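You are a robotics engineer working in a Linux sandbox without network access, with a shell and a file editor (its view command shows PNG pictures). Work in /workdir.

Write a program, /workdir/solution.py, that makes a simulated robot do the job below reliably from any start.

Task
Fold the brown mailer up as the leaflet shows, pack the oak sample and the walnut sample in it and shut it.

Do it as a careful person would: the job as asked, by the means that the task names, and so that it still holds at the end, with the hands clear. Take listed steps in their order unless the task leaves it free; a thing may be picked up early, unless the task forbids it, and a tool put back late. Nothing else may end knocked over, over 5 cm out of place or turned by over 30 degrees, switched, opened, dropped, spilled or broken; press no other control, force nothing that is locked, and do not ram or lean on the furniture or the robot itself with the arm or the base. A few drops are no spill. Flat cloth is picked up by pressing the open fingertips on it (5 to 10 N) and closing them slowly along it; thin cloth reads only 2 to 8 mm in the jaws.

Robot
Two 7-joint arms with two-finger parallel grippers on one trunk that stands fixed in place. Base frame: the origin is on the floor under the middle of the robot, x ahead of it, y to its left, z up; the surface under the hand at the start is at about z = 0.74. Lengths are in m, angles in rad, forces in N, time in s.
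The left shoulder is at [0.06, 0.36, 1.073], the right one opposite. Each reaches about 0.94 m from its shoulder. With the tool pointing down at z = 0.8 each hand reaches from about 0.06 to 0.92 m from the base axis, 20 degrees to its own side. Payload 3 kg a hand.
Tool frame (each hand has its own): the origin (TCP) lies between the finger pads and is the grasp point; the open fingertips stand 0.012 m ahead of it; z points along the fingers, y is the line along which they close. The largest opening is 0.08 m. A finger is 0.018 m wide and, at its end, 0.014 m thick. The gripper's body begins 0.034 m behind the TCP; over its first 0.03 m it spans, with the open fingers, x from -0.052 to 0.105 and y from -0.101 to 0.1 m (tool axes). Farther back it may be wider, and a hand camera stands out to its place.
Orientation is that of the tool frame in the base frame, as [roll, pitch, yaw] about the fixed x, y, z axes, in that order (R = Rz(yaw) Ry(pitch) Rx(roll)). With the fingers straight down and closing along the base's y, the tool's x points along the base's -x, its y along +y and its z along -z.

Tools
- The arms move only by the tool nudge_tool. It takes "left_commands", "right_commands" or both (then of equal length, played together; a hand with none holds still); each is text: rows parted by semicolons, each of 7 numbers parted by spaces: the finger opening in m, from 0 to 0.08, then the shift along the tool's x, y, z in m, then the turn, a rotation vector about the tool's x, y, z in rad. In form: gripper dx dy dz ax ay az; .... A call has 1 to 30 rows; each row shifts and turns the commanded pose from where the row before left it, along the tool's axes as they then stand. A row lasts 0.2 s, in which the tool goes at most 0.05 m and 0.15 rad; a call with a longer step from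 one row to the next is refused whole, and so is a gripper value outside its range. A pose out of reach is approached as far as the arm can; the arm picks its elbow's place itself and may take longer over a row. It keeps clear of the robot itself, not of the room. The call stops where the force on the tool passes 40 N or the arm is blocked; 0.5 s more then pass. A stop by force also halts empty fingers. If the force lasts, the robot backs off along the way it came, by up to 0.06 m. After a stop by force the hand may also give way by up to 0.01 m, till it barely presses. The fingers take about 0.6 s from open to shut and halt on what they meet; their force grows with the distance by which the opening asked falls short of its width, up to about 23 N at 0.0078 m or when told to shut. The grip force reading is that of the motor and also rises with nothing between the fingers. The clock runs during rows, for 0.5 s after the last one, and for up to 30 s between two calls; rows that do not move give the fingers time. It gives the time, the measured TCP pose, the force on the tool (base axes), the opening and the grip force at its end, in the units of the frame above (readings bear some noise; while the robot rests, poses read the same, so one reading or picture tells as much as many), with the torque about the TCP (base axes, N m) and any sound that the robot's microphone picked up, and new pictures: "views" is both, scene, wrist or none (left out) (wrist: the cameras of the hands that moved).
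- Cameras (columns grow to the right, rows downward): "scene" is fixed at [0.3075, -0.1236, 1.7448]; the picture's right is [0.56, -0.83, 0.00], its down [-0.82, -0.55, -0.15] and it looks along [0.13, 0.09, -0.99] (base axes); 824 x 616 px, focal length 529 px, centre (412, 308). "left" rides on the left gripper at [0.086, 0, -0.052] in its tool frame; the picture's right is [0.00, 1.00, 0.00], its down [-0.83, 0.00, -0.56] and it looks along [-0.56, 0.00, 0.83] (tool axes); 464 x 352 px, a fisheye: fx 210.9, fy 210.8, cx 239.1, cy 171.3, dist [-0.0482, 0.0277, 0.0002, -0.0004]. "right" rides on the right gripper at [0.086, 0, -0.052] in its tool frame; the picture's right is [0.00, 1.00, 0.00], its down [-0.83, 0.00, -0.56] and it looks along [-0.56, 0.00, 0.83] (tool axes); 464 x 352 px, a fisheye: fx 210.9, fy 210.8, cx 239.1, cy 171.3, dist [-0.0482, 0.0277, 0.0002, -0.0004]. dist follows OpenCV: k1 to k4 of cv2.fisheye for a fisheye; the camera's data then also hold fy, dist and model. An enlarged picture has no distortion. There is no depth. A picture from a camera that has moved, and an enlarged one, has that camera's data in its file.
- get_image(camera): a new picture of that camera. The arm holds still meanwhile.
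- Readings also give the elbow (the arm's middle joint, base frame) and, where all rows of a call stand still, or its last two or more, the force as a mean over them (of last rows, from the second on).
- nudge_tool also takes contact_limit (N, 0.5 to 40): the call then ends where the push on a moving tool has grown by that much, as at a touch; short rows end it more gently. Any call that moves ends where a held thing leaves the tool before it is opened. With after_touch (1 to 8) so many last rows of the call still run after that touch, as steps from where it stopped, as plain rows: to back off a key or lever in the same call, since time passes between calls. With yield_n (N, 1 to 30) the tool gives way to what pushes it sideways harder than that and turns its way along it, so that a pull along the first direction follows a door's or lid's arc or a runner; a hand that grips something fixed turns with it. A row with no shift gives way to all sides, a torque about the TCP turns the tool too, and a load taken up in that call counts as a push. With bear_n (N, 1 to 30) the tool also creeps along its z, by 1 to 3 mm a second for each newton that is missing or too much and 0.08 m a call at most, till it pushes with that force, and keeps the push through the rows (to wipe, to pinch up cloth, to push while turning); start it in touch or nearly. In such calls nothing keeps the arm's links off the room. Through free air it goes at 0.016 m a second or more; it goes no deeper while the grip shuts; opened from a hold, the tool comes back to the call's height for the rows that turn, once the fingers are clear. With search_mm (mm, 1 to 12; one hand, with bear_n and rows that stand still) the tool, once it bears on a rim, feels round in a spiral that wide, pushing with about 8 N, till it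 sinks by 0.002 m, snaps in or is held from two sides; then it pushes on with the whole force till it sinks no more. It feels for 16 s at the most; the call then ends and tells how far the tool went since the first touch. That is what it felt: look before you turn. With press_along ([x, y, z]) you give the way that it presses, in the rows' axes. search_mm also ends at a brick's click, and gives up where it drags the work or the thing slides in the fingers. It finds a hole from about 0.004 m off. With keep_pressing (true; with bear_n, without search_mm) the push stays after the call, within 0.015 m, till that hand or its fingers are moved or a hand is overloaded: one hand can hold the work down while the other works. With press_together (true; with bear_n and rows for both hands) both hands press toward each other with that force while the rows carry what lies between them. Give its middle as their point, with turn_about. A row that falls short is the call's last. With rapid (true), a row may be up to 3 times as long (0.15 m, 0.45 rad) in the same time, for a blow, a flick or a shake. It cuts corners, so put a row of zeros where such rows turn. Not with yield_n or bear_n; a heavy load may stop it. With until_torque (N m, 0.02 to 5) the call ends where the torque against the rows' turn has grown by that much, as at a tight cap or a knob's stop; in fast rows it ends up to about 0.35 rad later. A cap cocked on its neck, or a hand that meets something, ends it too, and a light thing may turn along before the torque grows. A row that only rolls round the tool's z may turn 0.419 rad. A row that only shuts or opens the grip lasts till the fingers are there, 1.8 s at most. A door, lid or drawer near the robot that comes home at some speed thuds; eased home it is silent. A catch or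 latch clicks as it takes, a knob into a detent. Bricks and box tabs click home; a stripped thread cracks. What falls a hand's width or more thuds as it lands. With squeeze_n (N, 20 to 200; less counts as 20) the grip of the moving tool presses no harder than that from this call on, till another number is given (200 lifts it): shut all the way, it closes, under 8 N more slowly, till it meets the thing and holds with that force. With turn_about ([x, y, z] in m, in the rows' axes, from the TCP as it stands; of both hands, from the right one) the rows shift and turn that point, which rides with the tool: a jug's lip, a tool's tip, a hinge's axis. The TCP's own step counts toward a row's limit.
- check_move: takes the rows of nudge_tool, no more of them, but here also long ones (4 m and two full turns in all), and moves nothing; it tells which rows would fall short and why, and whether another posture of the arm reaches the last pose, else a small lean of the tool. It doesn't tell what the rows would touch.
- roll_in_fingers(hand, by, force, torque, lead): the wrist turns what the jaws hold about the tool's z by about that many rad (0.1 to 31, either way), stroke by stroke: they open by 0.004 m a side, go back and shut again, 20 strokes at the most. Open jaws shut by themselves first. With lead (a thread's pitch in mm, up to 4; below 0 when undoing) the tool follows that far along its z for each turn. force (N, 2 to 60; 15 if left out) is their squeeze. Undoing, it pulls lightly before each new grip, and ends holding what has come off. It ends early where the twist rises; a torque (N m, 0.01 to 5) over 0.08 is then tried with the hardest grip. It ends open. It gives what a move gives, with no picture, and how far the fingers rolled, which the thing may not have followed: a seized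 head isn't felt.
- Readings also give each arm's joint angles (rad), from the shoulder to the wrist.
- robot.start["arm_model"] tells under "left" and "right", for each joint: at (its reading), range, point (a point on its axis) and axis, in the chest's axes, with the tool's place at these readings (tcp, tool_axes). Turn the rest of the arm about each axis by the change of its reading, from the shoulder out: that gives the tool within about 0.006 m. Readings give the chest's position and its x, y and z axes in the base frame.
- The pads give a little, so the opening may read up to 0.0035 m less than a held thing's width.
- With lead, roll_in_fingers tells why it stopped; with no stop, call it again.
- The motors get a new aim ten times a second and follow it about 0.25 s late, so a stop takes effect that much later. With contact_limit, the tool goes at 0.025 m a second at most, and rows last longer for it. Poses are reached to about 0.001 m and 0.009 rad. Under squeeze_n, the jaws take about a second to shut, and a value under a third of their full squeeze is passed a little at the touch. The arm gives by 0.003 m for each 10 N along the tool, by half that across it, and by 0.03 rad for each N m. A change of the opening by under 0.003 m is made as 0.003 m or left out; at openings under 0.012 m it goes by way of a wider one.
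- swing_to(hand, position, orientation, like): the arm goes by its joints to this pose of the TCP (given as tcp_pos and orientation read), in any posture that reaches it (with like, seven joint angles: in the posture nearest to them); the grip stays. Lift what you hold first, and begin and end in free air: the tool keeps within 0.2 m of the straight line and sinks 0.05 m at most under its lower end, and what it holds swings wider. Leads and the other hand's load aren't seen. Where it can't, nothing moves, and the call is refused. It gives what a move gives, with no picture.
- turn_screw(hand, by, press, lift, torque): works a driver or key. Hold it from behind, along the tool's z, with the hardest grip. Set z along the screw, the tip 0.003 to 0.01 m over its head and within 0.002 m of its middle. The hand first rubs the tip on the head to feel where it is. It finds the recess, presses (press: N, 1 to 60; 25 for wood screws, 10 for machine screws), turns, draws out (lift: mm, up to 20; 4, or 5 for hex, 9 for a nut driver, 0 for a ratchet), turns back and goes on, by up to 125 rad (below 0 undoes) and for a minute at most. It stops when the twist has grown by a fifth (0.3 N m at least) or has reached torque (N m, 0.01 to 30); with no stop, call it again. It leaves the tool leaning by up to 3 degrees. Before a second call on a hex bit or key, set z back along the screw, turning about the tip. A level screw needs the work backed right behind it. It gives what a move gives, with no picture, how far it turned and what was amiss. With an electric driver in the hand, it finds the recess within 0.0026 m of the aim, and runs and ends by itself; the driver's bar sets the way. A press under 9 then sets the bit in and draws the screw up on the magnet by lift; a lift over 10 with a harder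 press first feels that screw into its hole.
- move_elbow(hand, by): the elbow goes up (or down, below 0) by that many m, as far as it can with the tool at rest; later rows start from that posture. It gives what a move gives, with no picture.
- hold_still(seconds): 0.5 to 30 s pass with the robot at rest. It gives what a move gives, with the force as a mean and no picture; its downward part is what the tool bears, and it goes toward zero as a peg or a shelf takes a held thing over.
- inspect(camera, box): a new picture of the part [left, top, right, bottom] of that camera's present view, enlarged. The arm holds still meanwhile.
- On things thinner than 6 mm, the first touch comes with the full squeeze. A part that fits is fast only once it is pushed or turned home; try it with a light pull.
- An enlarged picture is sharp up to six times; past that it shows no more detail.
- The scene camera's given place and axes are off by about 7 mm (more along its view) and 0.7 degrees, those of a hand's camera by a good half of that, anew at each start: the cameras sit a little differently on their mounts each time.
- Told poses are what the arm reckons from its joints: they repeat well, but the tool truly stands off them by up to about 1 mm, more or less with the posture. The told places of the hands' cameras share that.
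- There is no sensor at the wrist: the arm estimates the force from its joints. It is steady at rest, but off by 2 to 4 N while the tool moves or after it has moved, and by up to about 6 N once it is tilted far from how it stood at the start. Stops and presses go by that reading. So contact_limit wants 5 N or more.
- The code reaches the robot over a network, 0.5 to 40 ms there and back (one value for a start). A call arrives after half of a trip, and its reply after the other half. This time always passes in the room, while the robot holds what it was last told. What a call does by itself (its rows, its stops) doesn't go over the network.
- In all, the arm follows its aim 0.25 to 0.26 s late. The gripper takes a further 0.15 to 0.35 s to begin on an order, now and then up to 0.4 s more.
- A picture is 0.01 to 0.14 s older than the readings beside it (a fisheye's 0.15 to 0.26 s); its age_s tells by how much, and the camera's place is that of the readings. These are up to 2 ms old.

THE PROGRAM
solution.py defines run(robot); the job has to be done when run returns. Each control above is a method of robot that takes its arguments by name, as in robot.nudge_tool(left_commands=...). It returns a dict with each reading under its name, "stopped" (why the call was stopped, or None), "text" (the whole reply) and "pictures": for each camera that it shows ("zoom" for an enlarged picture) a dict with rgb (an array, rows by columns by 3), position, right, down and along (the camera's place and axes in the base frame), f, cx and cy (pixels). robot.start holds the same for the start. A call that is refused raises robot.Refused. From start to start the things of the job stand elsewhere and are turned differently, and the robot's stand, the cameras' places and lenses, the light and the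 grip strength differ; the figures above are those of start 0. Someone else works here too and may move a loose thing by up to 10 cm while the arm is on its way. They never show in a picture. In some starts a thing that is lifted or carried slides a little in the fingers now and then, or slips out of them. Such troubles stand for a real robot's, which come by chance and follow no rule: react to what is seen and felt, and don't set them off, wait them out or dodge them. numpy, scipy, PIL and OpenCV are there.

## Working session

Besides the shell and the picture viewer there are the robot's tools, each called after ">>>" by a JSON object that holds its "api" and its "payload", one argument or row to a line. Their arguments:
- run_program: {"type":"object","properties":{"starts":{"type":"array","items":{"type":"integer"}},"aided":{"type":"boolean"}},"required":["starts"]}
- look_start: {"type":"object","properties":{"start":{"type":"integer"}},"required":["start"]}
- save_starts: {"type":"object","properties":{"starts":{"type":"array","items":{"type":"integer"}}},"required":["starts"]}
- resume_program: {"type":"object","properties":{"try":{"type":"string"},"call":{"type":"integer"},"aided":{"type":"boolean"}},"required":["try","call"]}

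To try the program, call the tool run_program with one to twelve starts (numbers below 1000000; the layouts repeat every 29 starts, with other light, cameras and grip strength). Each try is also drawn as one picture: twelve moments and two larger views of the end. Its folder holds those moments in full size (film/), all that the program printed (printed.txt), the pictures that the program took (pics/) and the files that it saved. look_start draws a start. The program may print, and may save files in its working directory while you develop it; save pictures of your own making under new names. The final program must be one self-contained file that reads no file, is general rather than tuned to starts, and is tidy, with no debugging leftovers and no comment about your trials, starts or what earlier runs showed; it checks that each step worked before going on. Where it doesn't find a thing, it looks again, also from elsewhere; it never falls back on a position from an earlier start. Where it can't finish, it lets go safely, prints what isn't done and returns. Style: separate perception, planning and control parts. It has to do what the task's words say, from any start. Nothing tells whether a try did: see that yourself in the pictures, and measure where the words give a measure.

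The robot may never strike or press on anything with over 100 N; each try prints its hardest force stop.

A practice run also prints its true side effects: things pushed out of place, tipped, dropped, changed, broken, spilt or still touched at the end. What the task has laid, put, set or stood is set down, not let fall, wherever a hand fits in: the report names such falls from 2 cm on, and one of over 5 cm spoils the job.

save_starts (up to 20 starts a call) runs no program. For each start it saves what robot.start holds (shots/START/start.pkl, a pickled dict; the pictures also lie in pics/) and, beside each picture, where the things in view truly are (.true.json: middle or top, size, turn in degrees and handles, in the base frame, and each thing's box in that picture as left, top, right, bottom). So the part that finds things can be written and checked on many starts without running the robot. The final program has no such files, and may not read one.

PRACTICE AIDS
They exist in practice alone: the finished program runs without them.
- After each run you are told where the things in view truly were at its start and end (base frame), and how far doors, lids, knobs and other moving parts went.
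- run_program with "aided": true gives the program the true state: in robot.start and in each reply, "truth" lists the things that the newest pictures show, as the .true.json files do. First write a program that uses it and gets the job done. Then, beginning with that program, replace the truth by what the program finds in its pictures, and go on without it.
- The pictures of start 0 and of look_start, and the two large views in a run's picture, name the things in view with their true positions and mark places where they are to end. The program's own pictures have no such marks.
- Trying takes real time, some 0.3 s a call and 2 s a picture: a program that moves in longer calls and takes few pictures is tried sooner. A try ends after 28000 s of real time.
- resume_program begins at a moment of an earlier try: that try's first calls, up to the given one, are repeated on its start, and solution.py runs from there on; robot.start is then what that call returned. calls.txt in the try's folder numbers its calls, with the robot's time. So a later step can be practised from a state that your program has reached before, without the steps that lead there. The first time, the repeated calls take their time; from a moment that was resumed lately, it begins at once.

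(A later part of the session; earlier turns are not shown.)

```bash
cd /workdir; cat dev/stages.py
```

```text
from plan import *
import time
from arm import ARM,gap,posture
T0=time.time()
class Job:
    def __init__(s,robot,B=None):
        s.robot=robot; s.g=Rig(robot); s.quiet=False; s.A={}; s.N={}; robot.job=s; s.B=B or true_box(robot.start); s.T0=things(robot.start)
    def look(s):
        s.B=true_box(s.g.r)
    def st(s,t,*keys,h=None):
        if s.quiet and t not in s.quiet: return
        g=s.g; s.A.update(ang(g.r)); m=things(g.r).get('brown mailer'); o='%-7s t%.0f '%(t,g.r['time'])
        for k in ([h] if h else HANDS):
            p,R=g.meas(k); o+='%s%s F%s '%(k[0],np.round(s.B.loc(p+R[:,2]*.012)).astype(int),np.round(s.B.R.T@g.force(k)).astype(int))
        a=ang(g.r); o+=' '.join('%s=%s'%(k,'%.0f'%a[k] if k in a else '?') for k in keys)
        if m: o+=' @%s %.0f/%s'%(np.round(s.B.loc(m['centre']))[:2].astype(int),m['yaw']-s.B.yaw,m['tilt'])
        print(' '.join(o.split()))
    def qs(s,t=''):
        q={h:np.array(s.g.r[h+'_joint angles']) for h in HANDS}
        print('  q',t,*[np.round(q[h],2).tolist() for h in HANDS],gap(*[ARM[h].caps(q[h]) for h in HANDS]))
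    def mv(s,step=.04,**kw):
        for h in HANDS:
            if h in kw: kw[h]=[None if w is None else s.B.pose(*w) for w in kw[h]]
        return s.g.go(step=step,**kw)
    def do(s,side,work=None,hold=None,**kw):
        """paths are written for a worker on the right (side=1)"""
        f=(lambda w:w) if side>0 else mirror
        for h,ws in zip(('right','left')[::side],(work,hold)):
            if ws is not None: kw[h]=[None if w is None else f(w) for w in ws]
        return s.mv(**kw)
    def rise(s,z=320,hands=HANDS):
        ws={}
        for h,sg in zip(HANDS,(-1,1)):
            if h not in hands: continue
            p,R,g=s.here(h)
            if p[2]<z-20 or sg*p[0]<150: ws[h]=[(V(p[0],p[1],max(z,p[2])),R,g),(V(sg*max(sg*p[0],190),p[1],max(z,p[2])),R,g)]
        if ws: s.mv(**ws)
    def swing(s,h,w,turn=.8,z=320,at=None):
        p,R,g=s.B.pose(*w); q=posture(h,p,R,turn); t0=s.g.r['time']
        d=Z*(z-w[0][2]) if at is None else s.B.R@(at-w[0])
        for k in np.linspace(0,1,20): q=ARM[h].ik(p+d*k*1e-3,R,q)[0]
        p=p+d*1e-3
        s.g.r=s.robot.swing_to(hand=h,position=p.tolist(),orientation=Rot.from_matrix(R).as_euler('xyz').tolist(),like=q.tolist())
        s.g.sync(h)
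        if s.g.r['stopped'] or np.abs(q-s.g.r[h+'_joint angles']).max()>.1: print('swing',h,np.round(q,2),s.g.r[h+'_joint angles'],'%.1fs'%(s.g.r['time']-t0),s.g.r['stopped'],np.round((s.g.p[h]-p)*1e3,1))
    def enter(s,side,work=None,hold=None,turn=.8):
        f=(lambda w:w) if side>0 else mirror; s.rise(); ws={}
        for h,w in zip(('right','left')[::side],(work,hold)):
            if w is not None: s.swing(h,f(w),turn); ws[h]=[up(f(w),30),f(w)]
        s.mv(**ws)
    def hold(s,t): s.g.r=s.robot.hold_still(seconds=t)
    def here(s,h):
        R=s.g.R[h]; return (s.B.loc(s.g.p[h]+R[:,2]*.012),s.B.R.T@R,s.g.g[h]*1e3)
    def drag(s,c,yaw,h='right',n=12):
        sg=1 if h=='right' else -1; B0=s.B; B1=Box(c,yaw); dy=(yaw-B0.yaw+180)%360-180; P=V(0,40,3); p0=B0.pt(P); p1=B1.pt(P); d=(p0+p1)/2-ARM[h].P[0]
        cam=np.degrees(np.arctan2(d[1],d[0]))+180+45*sg-dy/2-B0.yaw; H=(P,lean(0,0,cam),80)
        s.rise(); s.swing(h,H,.3); s.mv(**{h:[up(H,30),up(H,9)]}); s.press(h,H,n); p,R=s.g.p[h],s.g.R[h]; s.st('down',h=h)
        k=int(max(np.linalg.norm(p1-p0)/.006,abs(dy)/3,4)); ts=np.linspace(0,1,k+1)[1:]
        s.g.go(**{h:[(p+(p1-p0)*t,rot(Z,dy*t)@R) for t in ts]}); s.B=B1; s.st('end',h=h); s.mv(**{h:[up(H,10),up(H,120)]},views='scene'); s.st('drag'); s.look()
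    def front_wall(s,top=148):
        H=FW_HOLD; w0=fw_first(0,-7)
        s.enter(1,hold=up(H,9),work=up(w0,9),turn=.5); s.press('left',H,24)
        s.mv(left=[None,off(s.here('left'),0,-2,0)],right=[up(w0,2),up(w0,-.8)],step=.002,views='wrist'); s.st('hold')
        s.mv(right=[up(fw_first(0,4),-.8)],step=.003)
        s.mv(right=[fw_first(a,4+min(a,15)/10) for a in rng(0,33,3)],step=.003); s.st('33','fw')
        w1=fw_push(0,-7)
        s.mv(right=[fw_first(a,3+a/15) for a in rng(29,13,4)]+[fw_first(10,-7),up(w1,2)],step=.004); s.st('rel','fw')
        s.mv(right=[fw_push(a,5,np.interp(a,(10,50),(8,6))) for a in range(10,135,5)],step=.005)
        s.mv(right=[fw_push(a) for a in rng(133,top,2)],step=.003); s.st('top','fw'); s.hold(7); s.st('held','fw','rfe')
        s.mv(right=[fw_push(a,3,7) for a in (130,115,100,85,72)]+[fw_push(68,-8,7)],step=.012,views='wrist'); s.st('rel','fw','rfe')
        s.mv(left=[up(H,20),up(H,110)],right=[up(fw_push(68,-8,7),110)],views='scene'); s.look()
    def tuck(s):
        H=LID_HOLD; w0=tf_first(0,-7)
        s.enter(-1,hold=up(H,9),work=off(w0,0,-40,100),turn=.3)
        s.do(-1,work=[off(w0,0,-15,40),up(w0,9)]); s.press('right',mirror(H),24)
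        s.do(-1,hold=[None,off(mirror(s.here('right')),0,2,0)],work=[up(w0,2),up(w0,-.8)],step=.002,views='wrist'); s.st('hold')
        s.do(-1,work=[up(tf_first(0,4),-.8)],step=.003)
        s.do(-1,work=[tf_first(a,4+min(a,15)/10) for a in rng(0,45,3)],step=.003); s.st('45','tf','lid')
        s.do(-1,work=[tf_first(a,3+a/20) for a in rng(41,17,4)]+[tf_first(14,-7)],step=.004); s.st('rel','tf','lid')
        s.do(-1,hold=[up(H,10),up(H,90)],work=[off(tf_first(14,-7),0,0,20),off(tf_first(14,-7),0,-20,80)],views='wrist'); s.look()
    def back(s,side=-1,top=148):
        H=grip(side_hold(-1,175),70); w0=bw_hook(0,-8); K=('bw','lid','tf','row','fw'); hh=('left','right')[side<0]
        s.enter(side,hold=up(H,9),work=off(w0,0,-30,100),turn=.5); s.do(side,work=[up(w0,45),up(w0,9)]); s.press(hh,H if side>0 else mirror(H),27)
        s.do(side,work=[w0],step=.002); s.st('hold',*K)
        s.do(side,work=[bw_hook(0,2)]+[bw_hook(a,2) for a in (1,2,3,5)],step=.004,views='wrist'); s.st('5',*K)
        s.do(side,work=[bw_hook(a,np.interp(a,(5,12),(2,0)),np.interp(a,(5,20),(11,15)),np.interp(a,(7,20),(36,14))) for a in (7,9,11,13,15,18,21,24)],step=.01,views='wrist'); s.st('24',*K)
        s.do(side,work=[bw_pinch(24,14,15)]+[bw_pinch(24,0,15)]*3,views='wrist'); s.st('pinch',*K); print(s.g.r['left_gripper_width'])
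        s.do(side,work=[bw_pinch(a,0,15) for a in rng(27,60,4)],step=.015,views='scene'); s.st('60',*K)
        s.do(side,work=[bw_pinch(a,0,15) for a in rng(64,108,4)],step=.02,views='scene'); s.st('108',*K)
        s.do(side,work=[bw_pinch(a,0,15) for a in rng(100,58,7)],step=.03); w=bw_pinch(58,30,15)
        s.do(side,work=[w]*3+[up(w,45)],views='scene'); s.st('rel',*K)
        w0=bw_push(36,-20)
        s.do(side,work=[up(w0,80),w0],views='wrist'); s.st('behind',*K)
        s.do(side,work=[bw_push(a) for a in range(40,101,5)],step=.015,views='scene'); s.st('100',*K)
        s.do(side,work=[bw_push(a) for a in rng(104,132,4)],step=.012,views='scene'); s.st('132',*K)
        s.do(side,work=[bw_push(a) for a in rng(134,top,2)],step=.004,views='scene'); s.st('top',*K,'lbe')
        s.hold(8); s.st('held',*K,'lbe')
        s.do(side,work=[bw_push(a) for a in rng(top-5,84,8)]+[off(bw_push(84),0,10,50)],step=.025,views='scene'); s.st('rel',*K,'lbe')
        s.do(side,hold=[up(H,25)],views='scene'); s.st('end',*K); s.look()
    def front(s,side=1,top=160):
        H=grip(side_hold(-1,175),70); K=('fw','bw','lfe'); w0=fw_second(26,-10); hh=('left','right')[side<0]
        s.enter(side,hold=up(H,9),work=off(w0,0,-20,60),turn=.8); s.press(hh,H if side>0 else mirror(H),27)
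        s.do(side,work=[up(w0,15),w0],step=.02,views='wrist'); s.st('at',*K)
        s.do(side,work=[fw_second(a,np.interp(a,(26,55),(3,0))) for a in rng(26,70,4)],step=.006,views='wrist'); s.st('70',*K)
        s.do(side,work=[fw_second(a) for a in rng(76,top,6)],step=.008,views='wrist'); s.st('top',*K)
        s.hold(8); s.st('held',*K)
        s.do(side,work=[fw_second(a) for a in rng(top-10,75,10)]+[off(fw_second(75),0,-10,40)],step=.015,views='wrist'); s.st('rel',*K)
        s.do(side,hold=[up(H,25)],views='scene'); s.st('end',*K); s.look()
    def press(s,h,H,n=24):
        """the hand stands 9 mm over H"""
        f0=s.g.force(h)[2]; d=n/3.3
        s.mv(**{h:[up(H,-d)]},step=.002); f=s.g.force(h)[2]-f0
        if 2<f<n-4: s.mv(**{h:[up(H,-d-(n-f)/3.3)]},step=.002)
        print('press',round(f),round(s.g.force(h)[2]-f0))
    def carry(s,c,yaw,turn=.8):
        h='right'; G=wall_grip(45,g=36); s.enter(1,work=off(G,0,-45,50),turn=turn); s.mv(right=[off(G,0,-4,42),G],step=.015); s.mv(right=[grip(G,0)]*4); s.st('grip','fw',h=h)
        w=grip(G,0); B0=s.B; ws=[]
        for t in (.02,.07,.15,.3,.5,.7,.85,.93,.98,1): ws.append(Box(B0.o[:2]*(1-t)+V(*c)*t,B0.yaw*(1-t)+yaw*t).pose(*w))
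        s.g.go(step=.015,**{h:ws}); s.B=Box(c,yaw); s.mv(right=[G]*3); s.g.sync(h); s.mv(right=[off(G,0,-5,42),off(G,0,-50,70)],views='scene'); s.st('carry','fw','bw'); s.look()
    def need(s,ok,t):
        if not ok: print('FAILED',t,s.A); raise SystemExit
    def park(s,h):
        sg=1 if h=='left' else -1; s.rise(hands=(h,)); p=V(.38,.5*sg,1.12); R=lean(0,0,180); q=posture(h,p,R,0.)
        s.g.r=s.robot.swing_to(hand=h,position=p.tolist(),orientation=Rot.from_matrix(R).as_euler('xyz').tolist(),like=q.tolist()); s.g.sync(h)
    def ears(s,side,turn=.8):
        H=grip(side_hold(-1,172),70); c='lr'[side>0]; K=(c+'fe',c+'be','fw','bw','lid'); w0=off(back_ear(0),0,11,0)
        s.enter(side,hold=up(H,9),work=off(w0,60,0,10),turn=turn)
        s.press(('left','right')[side<0],H if side>0 else mirror(H),27)
        s.do(side,work=[off(w0,25,0,0),w0]+[back_ear(a) for a in rng(0,90,7.5)],step=.015,turn=.14)
        s.do(side,work=[back_ear(a) for a in rng(100,146,8)],step=.01,views='wrist'); s.st('b146',*K)
        s.hold(6); w0=off(front_ear(0),0,-14,0); b=back_ear(90)
        s.do(side,work=[back_ear(a) for a in rng(130,90,20)]+[off(b,18,0,0),off(b,18,-15,50),up(w0,55),w0,front_ear(0)],step=.025)
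        s.do(side,work=[front_ear(a) for a in rng(7.5,148,7.5)],step=.01,views='wrist'); s.st('f148',*K)
        s.hold(6)
        s.do(side,work=[front_ear(a) for a in rng(135,75,15)]+[off(front_ear(75),15,0,0),off(front_ear(70),20,0,50)],step=.02,views='wrist'); s.st('rel',*K)
        s.do(side,hold=[up(H,20),up(H,110)],work=[off(front_ear(70),100,0,100)],views='scene'); s.st('end',*K); s.look(); s.need(min(s.A[c+'fe'],s.A[c+'be'])>72,'ears')
    def sidewall(s,side,first,turn=.8):
        c='lr'[side>0]; K=(c+'ow',c+'wt',c+'iw',c+'fe',c+'be','fw','bw'); h=('left','right')[side>0]
        H=mirror(wall_grip(45,a=89,z=37,tilt=22,g=30)); w0=side_first(0,-8); ax=-H[1][:,2]
        s.enter(side,hold=off(H,*(ax*50-Y*45)),work=up(lid_nudge(115),45) if first else up(w0,9),turn=turn)
        s.do(side,hold=[off(H,*(ax*38-Y*6)),H],step=.015); H=grip(H,0); s.do(side,hold=[H]*4)
        if first:
            s.do(side,hold=[up(H,-2),up(H,-5)],work=[lid_nudge(115),lid_nudge(80)],step=.02); s.do(side,work=[lid_nudge(42)],step=.008,views='wrist'); s.st('nudge',*K,'lid')
            s.do(side,work=[lid_nudge(60),off(lid_nudge(70),0,0,45),off(lid_nudge(70),170,0,45),off(w0,0,0,150),up(w0,30),up(w0,9)],views='wrist'); s.st('nudged',*K,'lid'); H=up(H,-5); H=up(H,0)
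        s.do(side,hold=None if first else [up(H,-2),up(H,-5)],work=[up(w0,2),up(w0,-.8)],step=.002)
        s.do(side,work=[up(side_first(0,6),-.8)],step=.003); s.st('pre',*K)
        s.do(side,work=[side_first(b,np.interp(b,(0,15,50),(6,6,2))) for b in rng(0,56,3)],step=.004,views='wrist'); s.st('56',*K)
        s.do(side,work=[side_first(b,1) for b in rng(50,26,6)]+[side_first(22,-10),side_lift(0,14)],step=.006,views='wrist'); s.st('rel',*K); s.need(s.A[c+'wt']+s.A[c+'iw']>14,'lip')
        s.do(side,work=[side_lift(a) for a in rng(0,40,3)],step=.007,views='wrist'); s.st('40',*K)
        s.do(side,work=[side_lift(a) for a in rng(44,90,4)],step=.012,views='wrist'); s.st('90',*K); s.need(s.A[c+'ow']>70,'lift')
        s.do(side,work=[side_push(91,b,0,np.interp(b,(40,90),(18,6)),0) for b in rng(50,90,10)],step=.01,views='wrist'); s.st('flat',*K)
        s.do(side,work=[straddle(z,48,60) for z in (58,50)],step=.006,views='wrist'); s.st('z50',*K)
        s.do(side,work=[straddle(z,96-g,g) for z,g in ((46,50),(40,50),(35,44),(30,44),(26,38),(22,38))],step=.006,views='wrist'); s.st('z22',*K)
        s.do(side,work=[straddle(22,95-g,g) for g in (30,30,22,22,14,14)])
        s.do(side,work=[straddle(23,90,0)]*5,views='wrist'); s.st('shut',*K); print(s.g.r[h+'_gripper_width'])
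        s.seat(side)
    def seat(s,side):
        c='lr'[side>0]; K=(c+'ow',c+'wt',c+'iw','fw','bw'); h=('left','right')[side>0]; hh=('left','right')[side<0]; z=23; n=0; f0=s.g.force(h)[2]
        for i in range(10):
            f=s.g.force(h)[2]-f0
            if f<26 and z>4: z-=min(3,(30-f)/3); s.do(side,work=[straddle(z,90,0)],step=.002,views='wrist')
            else: s.hold(3)
            n+=s.g.r['text'].count('click'); s.st('z%.0f/%d'%(z,n),*K,h=h)
            if n>=2: break
        s.need(n>=2,'click')
        s.do(side,work=[straddle(21,90,0)],step=.004); s.do(side,work=[straddle(21,75,30)]*4); s.g.sync(h)
        s.do(side,work=[straddle(120,75,30)],views='wrist'); s.st('open',*K)
        s.let_go(hh); s.st('end',*K); s.look()
    def sample(s,name,u,h='right'):
        s.rise(hands=(h,)); s.g.r=s.robot.nudge_tool(right_commands='%f 0 0 0 0 0 0'%s.g.g[h],views='wrist'); t=things(s.g.r).get(name) or s.T0[name]
        c=s.B.loc(V(*t['centre'][:2],s.B.o[2])); a=t['yaw']-s.B.yaw; a=(a+90+90)%180-90-90; e=V(cd(a),sd(a),0)
        G=(c+24*e+Z*9,lean(4,a,a),72); s.swing(h,G,.5)
        for i in range(3):
            for z in (60,14):
                s.mv(**{h:[up(G,z)]},views='wrist',step=.03); t=things(s.g.r).get(name,t); c=s.B.loc(V(*t['centre'][:2],s.B.o[2])); G=(c+24*e+Z*9,G[1],72); print(z,c.round())
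            s.mv(**{h:[up(G,14),G]},step=.015); s.mv(**{h:[grip(G,0)]*4}); print('width',s.g.r[h+'_gripper_width'])
            if s.g.r[h+'_gripper_width']>.045: break
        G=grip(G,0); w=carry_pose(u,-75,100,0)
        s.mv(**{h:[up(G,15),up(G,90),(V(max(G[0][0],230),-90,100),w[1],0),w,carry_pose(u,-25,84,0)]},step=.035); s.st('over',h=h)
        s.mv(**{h:[carry_pose(u,-25,24,0),carry_pose(u,-17,22.5,0)]},step=.008,views='wrist'); s.st('in','fw','bw','lid',h=h)
        s.mv(**{h:[carry_pose(u,-17,22.5,56)]*4}); s.g.sync(h); s.mv(**{h:[carry_pose(u,-22,70,56),carry_pose(u,-70,130,56)]},step=.025,views='wrist'); s.st('out','fw','bw','lid',h=h)
        print(np.round(s.B.loc(things(s.g.r)[name]['centre'])),things(s.g.r)[name]['yaw']); s.look()
    def hold_front(s,side,u,work,tilt=20,turn=.8):
        H=mirror(wall_grip(u,a=89,z=37,tilt=tilt,g=30)); ax=-H[1][:,2]
        s.enter(side,hold=off(H,*(ax*50-Y*45)),work=work,turn=turn); s.do(side,hold=[off(H,*(ax*38-Y*6)),H],step=.015); H=grip(H,0); s.do(side,hold=[H]*4); s.do(side,hold=[up(H,-2),up(H,-5)],step=.002)
    def let_go(s,hh):
        s.g.sync(hh); p,R,g=s.here(hh); s.mv(**{hh:[(p,R,70)]*4}); s.g.sync(hh); ax=-R[:,2]
        s.mv(**{hh:[(p-Y*26,R,70),(p-Y*26+ax*36,R,70),(p-Y*70+ax*45,R,70)]},step=.02,views='scene')
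    def flap(s,side,kind,top):
        c='lr'[side>0]; K=('lid','llw','rlw','fw'); w0=flap_push(kind,0,22); out=-w0[1][:,2]
        s.do(side,work=[off(w0,*out*40),w0,flap_push(kind,0)],step=.02,views='wrist'); s.st('at',*K)
        for a,b in ((4,40),(46,88),(94,top)):
            s.do(side,work=[flap_push(kind,t) for t in rng(a,b,5)],step=.006,views='wrist'); s.st('%d'%b,*K)
        s.hold(7); s.st('held',*K); e=top*.5
        s.do(side,work=[flap_push(kind,t) for t in rng(top-6,e,8)]+[off(flap_push(kind,e),*out*45)],step=.012,views='both'); s.st('rel',*K)
    def flaps(s,wing=140):
        w=flap_push('wing',0,22); w=off(w,*-w[1][:,2]*50); K=('tf','lid','llw','rlw')
        s.hold_front(1,5,w,10); s.flap(1,'wing',wing); s.let_go('left'); s.st('end',*K); s.look()
        s.hold_front(-1,5,w,10); s.flap(-1,'wing',wing); s.let_go('right'); s.st('end',*K); s.look()
    def shut(s,h='right',L0=6,a0=60):
        K=('lid','tf','llw','rlw','fw'); w=fork(L0,a0,0); s.mv(right=[up(w,35),up(w,10)]); s.st('at',*K,h=h)
        path=lambda P:[fork(*p) for A,B in zip(P,P[1:]) for p in np.linspace(A,B,4)[1:]]
        for P in (((L0,a0,0),(L0+3,70,0),(15,80,0),(21,88,0)),((21,88,0),(28,98,0),(35,111,0)),((35,111,0),(45,111,10),(55,111,20)),((55,111,20),(61,111,26),(67,111,32))):
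            s.mv(right=path(P),step=.005,views='both'); s.st('%d'%P[-1][0],*K,h=h)
        s.mv(right=[lid_press(68,32,g) for g in (42,48,54,60,66,66)],views='both'); s.st('open',*K,h=h)
        s.mv(right=[lid_press(L,32,66) for L in rng(70,90,2)],step=.004,views='both'); s.st('90',*K,h=h); print(s.g.r['text'][-60:])
        s.mv(right=[lid_press(92,32,66)],step=.002); s.hold(8); s.st('held',*K,h=h); print(s.g.r['text'][-60:])
        s.mv(right=[up(lid_press(90,32,66),10),up(lid_press(90,32,66),120)],step=.02,views='both'); s.st('end',*K,h=h); s.hold(10); s.st('later',*K,h=h)
    def pretuck(s,h='right',top=100):
        K=('lid','tf','llw','rlw','fw'); L0=s.A.get('lid',9); a0=s.A.get('tf',0); w=edge_press(L0,a0); s.enter(1,work=up(w,6)); s.mv(right=[up(w,-1.5)],step=.002,views='wrist'); s.st('at',*K,h=h)
        Lof=lambda a:np.interp(a,(0,8,20,70),(L0,L0+3,L0+5,L0+7))
        for a,b in ((4,20),(24,48),(52,72),(76,top)):
            s.mv(right=[up(edge_press(Lof(t),t),-1.5) for t in rng(a,b,4)],step=.006,views='wrist'); s.st('%d'%b,*K,h=h)
        s.hold(6); s.st('held',*K,h=h)
        s.mv(right=[edge_press(Lof(t),t) for t in rng(top-6,50,8)]+[up(edge_press(Lof(50),50),25)],step=.012,views='both'); s.st('rel',*K,h=h); s.look()
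    def pretuck(s,h='right',top=84,turn=.5):
        K=('lid','tf','llw','rlw','fw'); L=9; w=tuck_pinch(L,0,44); s.enter(1,work=up(w,25),turn=turn); s.mv(right=[w]+[grip(w,0)]*4,step=.015,views='wrist'); s.st('at',*K,h=h); print(s.g.r['right_gripper_width'])
        Lof=lambda t:np.interp(t,(9,40,84),(9,13,11))
        s.mv(right=[tuck_pinch(Lof(t),t-Lof(t),0) for t in rng(12,top,5)],views='wrist'); s.st('top',*K,h=h); s.hold(6); s.st('held',*K,h=h)
        s.mv(right=[tuck_pinch(11,t-11,0) for t in rng(top-6,57,6)]); w=tuck_pinch(11,46,30); s.mv(right=[w]*3,views='wrist'); s.st('open',*K,h=h); s.g.sync(h)
        s.mv(right=[tuck_pinch(11,46,30,-22)]); s.mv(right=[(V(0,0,260),frame(-Z,X),50)],views='both'); s.st('rel',*K,h=h); s.look()
    def shut(s,h='right',L0=6,a0=60):
        K=('lid','tf','llw','rlw','rwt','lwt'); w=fork(L0,a0,0,50); s.mv(right=[up(w,35),up(w,10)]); s.st('at',*K,h=h)
        path=lambda P:[fork(*p) for A,B in zip(P,P[1:]) for p in np.linspace(A,B,4)[1:]]
        for P in (((L0,a0,0,50),(L0+3,65,0,50),(16,78,0,50),(20,88,0,48)),((20,88,0,48),(24,95,0,45),(28,100,0,42)),((28,100,0,42),(35,111,0,37)),((35,111,0),(45,111,10),(55,111,20)),((55,111,20),(61,111,26),(67,111,32))):
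            s.mv(right=path(P),step=.005,views='wrist'); s.st('%d'%P[-1][0],*K,h=h)
        s.mv(right=[lid_press(68,32,g) for g in (42,48,54,60,66,66)],views='wrist'); s.st('open',*K,h=h)
        s.mv(right=[lid_press(L,32,66) for L in rng(70,92,2)],step=.004,views='wrist'); s.st('92',*K,h=h); s.hold(3); s.st('held',*K,h=h)
        s.mv(right=[up(lid_press(90,32,66),10),up(lid_press(90,32,66),120)],step=.02,views='both'); s.st('end',*K,h=h)
    def home(s,side):
        h=('left','right')[side>0]; H=press_at(91,-42,lean(24,-90,-90),0,65); c='lr'[side>0]
        s.enter(side,work=off(H,0,-20,40),turn=.9); s.do(side,work=[up(H,9)]); s.press(h,H if side>0 else mirror(H),18); s.do(side,work=[None],views='wrist'); s.st('home',c+'wt',c+'iw',c+'ow',c+'lw',h=h); s.do(side,work=[up(H,10),off(H,0,-60,80)],views='wrist'); s.st('home',c+'wt',c+'iw',c+'ow',c+'lw',h=h)
    def shut(s,h='right',L0=9,du=0,dv=0):
        K=('lid','tf','llw','rlw','rwt','lwt'); w=off(fork(L0,0,0,50),0,14,0); s.enter(1,work=w,turn=.5); s.st('at',*K,h=h)
        path=lambda P:[off(fork(*p),du,dv,0) for A,B in zip(P,P[1:]) for p in np.linspace(A,B,5)[1:]]
        for P in (((L0-3,0,0,50),(18,1,0,50),(27,4,0,50)),((27,4,0,50),(28,20,0,50),(28,40,0,50)),((28,40,0,50),(28,60,0,50),(28,80,0,50)),((28,80,0,50),(29,95,0,45),(35,111,0,37)),((35,111,0),(45,112,10),(55,112,20)),((55,112,20),(61,112,26),(67,112,32))):
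            s.mv(right=path(P),step=.007,views='wrist'); s.st('%d/%d'%P[-1][:2],*K,h=h)
        s.mv(right=[lid_press(68,32,g) for g in (42,48,54,60,66,66)],views='wrist'); s.st('open',*K,h=h)
        s.mv(right=[lid_press(L,32,66) for L in rng(70,92,2)],step=.004,views='wrist'); s.st('92',*K,h=h); s.hold(2); s.st('held',*K,h=h)
        s.mv(right=[up(lid_press(90,32,66),10),up(lid_press(90,32,66),120)],step=.02,views='both'); s.st('end',*K,h=h)
    def crease(s,h='right',L0=9,dv=0):
        K=('lid','tf','llw','rlw','rwt','lwt'); w=off(fork(L0,0,0,50),0,14,0); s.enter(1,work=w,turn=.5)
        path=lambda P:[off(fork(*p),0,dv,0) for A,B in zip(P,P[1:]) for p in np.linspace(A,B,5)[1:]]
        for P in (((L0-3,0,0,50),(18,1,0,50),(26,4,0,50),(27,20,0,50),(27,40,0,50)),((27,40,0,50),(27,60,0,50),(27,80,0,50),(27,100,0,46))):
            s.mv(right=path(P),step=.007,views='wrist'); s.st('%d/%d'%P[-1][:2],*K,h=h)
        s.mv(right=[off(ridge(28,46,46),0,dv,0)],step=.005,views='wrist'); s.st('deep',*K,h=h)
        for a,b in ((28,36),(38,46),(48,60)):
            s.mv(right=[off(ridge(L,46,48),0,dv,0) for L in rng(a,b,2)],step=.006,views='wrist'); s.st('%d'%b,*K,h=h)
        s.hold(5)
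        s.mv(right=[ridge(L,46,45) for L in rng(57,42,3)]+[ridge(42,80,44)]*3,views='wrist'); s.st('open',*K,h=h); s.g.sync(h)
        s.mv(right=[ridge(40,80,20),ridge(38,80,-15),(V(0,0,230),frame(-Z,X),44)],step=.015,views='both'); s.st('rel',*K,h=h); s.look()
    def shut(s,L0,a0,h='right',a=115,g=35):
        K=('lid','tf','llw','rlw'); w=fork(L0,a0,0,44); s.mv(right=[up(w,35),up(w,8)]); s.st('at',*K,h=h)
        path=lambda P:[fork(*p) for A,B in zip(P,P[1:]) for p in np.linspace(A,B,5)[1:]]; L1=L0+7
        for P in (((L0,a0,0,44),(L0+3,100,3,42),(L1,a,L1-35,g)),((L1,a,L1-35,g),(58,a,23,g),(67,a,32,g))):
            s.mv(right=path(P),step=.005,views='wrist'); s.st('%d/%d'%P[-1][:2],*K,h=h)
        s.mv(right=[lid_press(68,32,g) for g in (42,48,54,60,66,66)],views='wrist'); s.st('open',*K,h=h)
        s.mv(right=[lid_press(L,32,66) for L in rng(70,92,2)],step=.004,views='wrist'); s.st('92',*K,h=h); s.hold(2)
        s.mv(right=[up(lid_press(90,32,66),10),up(lid_press(90,32,66),120)],step=.02,views='both'); s.st('end',*K,h=h)
    def shut(s,h='right',L0=9,dv=0,dz=0):
        K=('lid','tf','llw','rlw','rwt','lwt'); w=off(fork(L0,0,0,50),0,14,0); s.enter(1,work=w,turn=.5); o=lambda w:off(w,0,dv,dz)
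        path=lambda P:[o(fork(*p)) for A,B in zip(P,P[1:]) for p in np.linspace(A,B,5)[1:]]
        for P in (((L0-3,0,0,50),(18,1,0,50),(26,4,0,50),(27,20,0,50),(27,40,0,50),(27,60,0,50),(27,80,0,50),(27,100,0,46)),((27,100,0,46),(27,115,0,36),(27,130,3,28))):
            s.mv(right=path(P),step=.007,views='wrist'); s.st('%d/%d'%P[-1][:2],*K,h=h)
        s.mv(right=[o(ridge(28,26,33))]*2,step=.003,views='wrist'); s.st('deep',*K,h=h)
        for a,b,d in ((29,34,35),(35,40,35),(41,46,35),(48,58,33),(60,71,32)):
            s.mv(right=[o(ridge(L,26,d)) for L in rng(a,b,2)],step=.006,views='wrist'); s.st('%d'%b,*K,h=h)
        s.mv(right=[o(lid_press(72,lam,g,34)) for lam,g in ((48,29),(44,33),(40,38),(36,44),(32,50),(30,56),(30,62),(30,66),(30,66))],views='wrist'); s.st('open',*K,h=h)
        s.mv(right=[o(lid_press(L,30,66,34)) for L in rng(74,93,2)],step=.004,views='wrist'); s.st('93',*K,h=h); s.hold(2)
        s.mv(right=[up(lid_press(90,30,66,34),10),up(lid_press(90,30,66,34),120)],step=.02,views='both'); s.st('end',*K,h=h)
    def shut(s,h='right',L0=9,top=100,a=113,g=36):
        K=('lid','tf','llw','rlw','bw'); w=edge_press(L0,0); S=back_stop(-2)
        s.rise(); s.swing('left',S,.8,at=V(-210,0,320)); s.mv(left=[(V(-210,95,130),S[1],S[2]),off(S,0,25,15),off(S,0,8,0)]); s.mv(left=[S],step=.004); s.B=Box(s.B.pt(0,-2,0),s.B.yaw); S=back_stop(0); w=edge_press(L0,0); s.swing('right',w,.8); s.mv(right=[up(w,30),up(w,8)])
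        s.mv(right=[up(w,5),up(w,-1.5)],step=.002,views='wrist'); s.st('at',*K)
        Lof=lambda a:np.interp(a,(0,8,20,70),(L0,L0+3,L0+5,L0+7))
        for p,q in ((4,24),(28,60),(64,top)):
            s.mv(right=[up(edge_press(Lof(t),t),-1.5) for t in rng(p,q,4)],step=.006,views='wrist'); s.st('%d'%q,*K)
        s.hold(3)
        s.mv(right=[edge_press(Lof(t),t) for t in rng(top-6,50,8)]+[up(edge_press(Lof(50),50),15)],step=.012,views='both'); s.st('rel',*K)
        L0,a0=s.A.get('lid',13),s.A.get('tf',52); w=fork(L0,a0,0,48); s.mv(right=[up(w,25),up(w,8)])
        path=lambda P:[fork(*p) for A,B in zip(P,P[1:]) for p in np.linspace(A,B,4)[1:]]
        for P in (((L0,a0,0,48),(L0+3,70,0,48),(20,88,0,46)),((20,88,0,46),(27,100,0,42),(35,a,0,g)),((35,a,0,g),(45,a,11,g),(55,a,21,g)),((55,a,21,g),(61,a,27,g),(68,a,32,g))):
            s.mv(right=path(P),step=.006,views='wrist'); s.st('%d/%d'%P[-1][:2],*K)
        s.mv(right=[lid_press(69,32,g) for g in (42,48,54,60,66,66)],views='wrist'); s.st('open',*K)
        s.mv(right=[lid_press(L,32,66) for L in rng(71,93,2)],step=.004,views='wrist'); s.st('93',*K); s.hold(5)
        s.mv(right=[up(lid_press(90,32,66),10),up(lid_press(90,32,66),150)],left=[off(S,0,10,0),off(S,-190,25,80)],step=.02,views='both'); s.st('end',*K); s.hold(5); s.g.r=s.robot.nudge_tool(right_commands='0.066 0 0 0 0 0 0',views='wrist'); s.st('later',*K)
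    def shut(s,h='right',L0=9,top=115,a=114):
        K=('lid','tf','llw','rlw','bw'); S=back_stop(0)
        s.rise(); s.swing('left',S,.8,at=V(-210,40,320)); s.mv(left=[(V(-170,110,130),S[1],S[2]),off(S,-15,25,10),off(S,0,8,0)]); s.mv(left=[S],step=.004); w=edge_press(L0,0); s.swing('right',w,.6); s.mv(right=[up(w,30),up(w,8)])
        s.mv(right=[up(w,5),up(w,-1.5)],step=.002,views='wrist'); s.st('at',*K)
        Lof=lambda a:np.interp(a,(0,8,20,70),(L0,L0+3,L0+5,L0+7))
        for p,q in ((4,24),(28,60),(64,top)):
            s.mv(right=[up(edge_press(Lof(t),t),-1.5) for t in rng(p,q,4)],step=.006,views='wrist'); s.st('%d'%q,*K,h=h)
        s.hold(4)
        s.mv(right=[edge_press(Lof(t),t) for t in rng(top-6,58,8)]+[up(edge_press(Lof(58),58),15)],step=.012,views='both'); s.st('rel',*K)
        L0,a0=s.A.get('lid',13),s.A.get('tf',62); w=tuck_push(L0,a0,27); s.mv(right=[up(w,20),up(w,5)])
        path=lambda P:[tuck_push(*p,27,k=1) for A,B in zip(P,P[1:]) for p in np.linspace(A,B,7)[1:]]
        for P in (((L0,a0),(25,85)),((25,85),(45,108)),((45,108),(60,a)),((60,a),(72,a-2))):
            s.mv(right=path(P),step=.006,views='wrist'); s.st('%d/%d'%P[-1][:2],*K,h=h)
        w=tuck_push(72,a-2,27); s.mv(right=[off(w,0,-8,0),off(w,0,-18,1),off(w,0,-25,40),up(lid_press(68),15)],step=.008,views='both'); s.st('free',*K,h=h)
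        s.mv(right=[lid_press(L) for L in rng(70,93,2)],step=.004,views='wrist'); s.st('93',*K,h=h); s.hold(4)
        s.mv(right=[up(lid_press(90),10),up(lid_press(90),150)],left=[off(S,0,10,0),off(S,-150,40,80)],step=.02,views='both'); s.st('end',*K); s.hold(5); s.g.r=s.robot.nudge_tool(right_commands='0 0 0 0 0 0 0',views='wrist'); s.st('later',*K,h=h)
    def shut(s,h='right',L0=9,top=118,a=115,g=35):
        K=('lid','tf','llw','rlw','bw'); S=back_stop(0)
        s.rise(); w=edge_press(L0,0); s.swing('right',w,.6,at=V(190,30,320)); s.swing('left',S,.8,at=V(-210,80,320)); s.mv(left=[off(S,-70,30,80),off(S,-15,20,15),off(S,0,8,0)],right=[up(w,50),up(w,30),up(w,8)]); s.mv(left=[S],step=.004)
        s.mv(right=[up(w,5),up(w,-1.5)],step=.002,views='wrist'); s.st('at',*K)
        Lof=lambda a:np.interp(a,(0,8,20,70),(L0,L0+3,L0+5,L0+7))
        s.mv(right=[up(edge_press(Lof(t),t),-1.5) for t in rng(4,top,4)],step=.006,views='wrist'); s.st('top',*K,h=h)
        s.hold(5)
        s.mv(right=[edge_press(Lof(t),t) for t in rng(top-6,58,8)]+[up(edge_press(Lof(58),58),15)],step=.012,views='wrist'); s.st('rel',*K)
        L0,a0=13,68; w=fork(L0,a0,0,50); s.mv(right=[up(w,25),up(w,8)],views='wrist'); s.st('over',*K,h=h)
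        path=lambda P:[fork(*p) for A,B in zip(P,P[1:]) for p in np.linspace(A,B,4)[1:]]
        for P in (((L0,a0,0,50),(L0+3,76,0,48),(20,88,0,46)),((20,88,0,46),(27,100,0,42)),((27,100,0,42),(35,a,0,g)),((35,a,0,g),(45,a,11,g)),((45,a,11,g),(55,a,21,g)),((55,a,21,g),(61,a,27,g),(68,a,32,g))):
            s.mv(right=path(P),step=.006,views='wrist'); s.st('%d/%d'%P[-1][:2],*K,h=h)
        s.mv(right=[lid_press(69,32,g) for g in (42,48,54,60,66,66)],views='wrist'); s.st('open',*K,h=h)
        s.mv(right=[lid_press(L,32,66) for L in rng(71,93,2)],step=.004,views='wrist'); s.st('93',*K,h=h); s.hold(5)
        s.mv(right=[up(lid_press(90,32,66),10),up(lid_press(90,32,66),150)],left=[off(S,0,10,0),off(S,-100,40,100)],step=.02,views='both'); s.st('end',*K); s.hold(5); s.g.r=s.robot.nudge_tool(right_commands='0.066 0 0 0 0 0 0',views='wrist'); s.st('later',*K,h=h)
```

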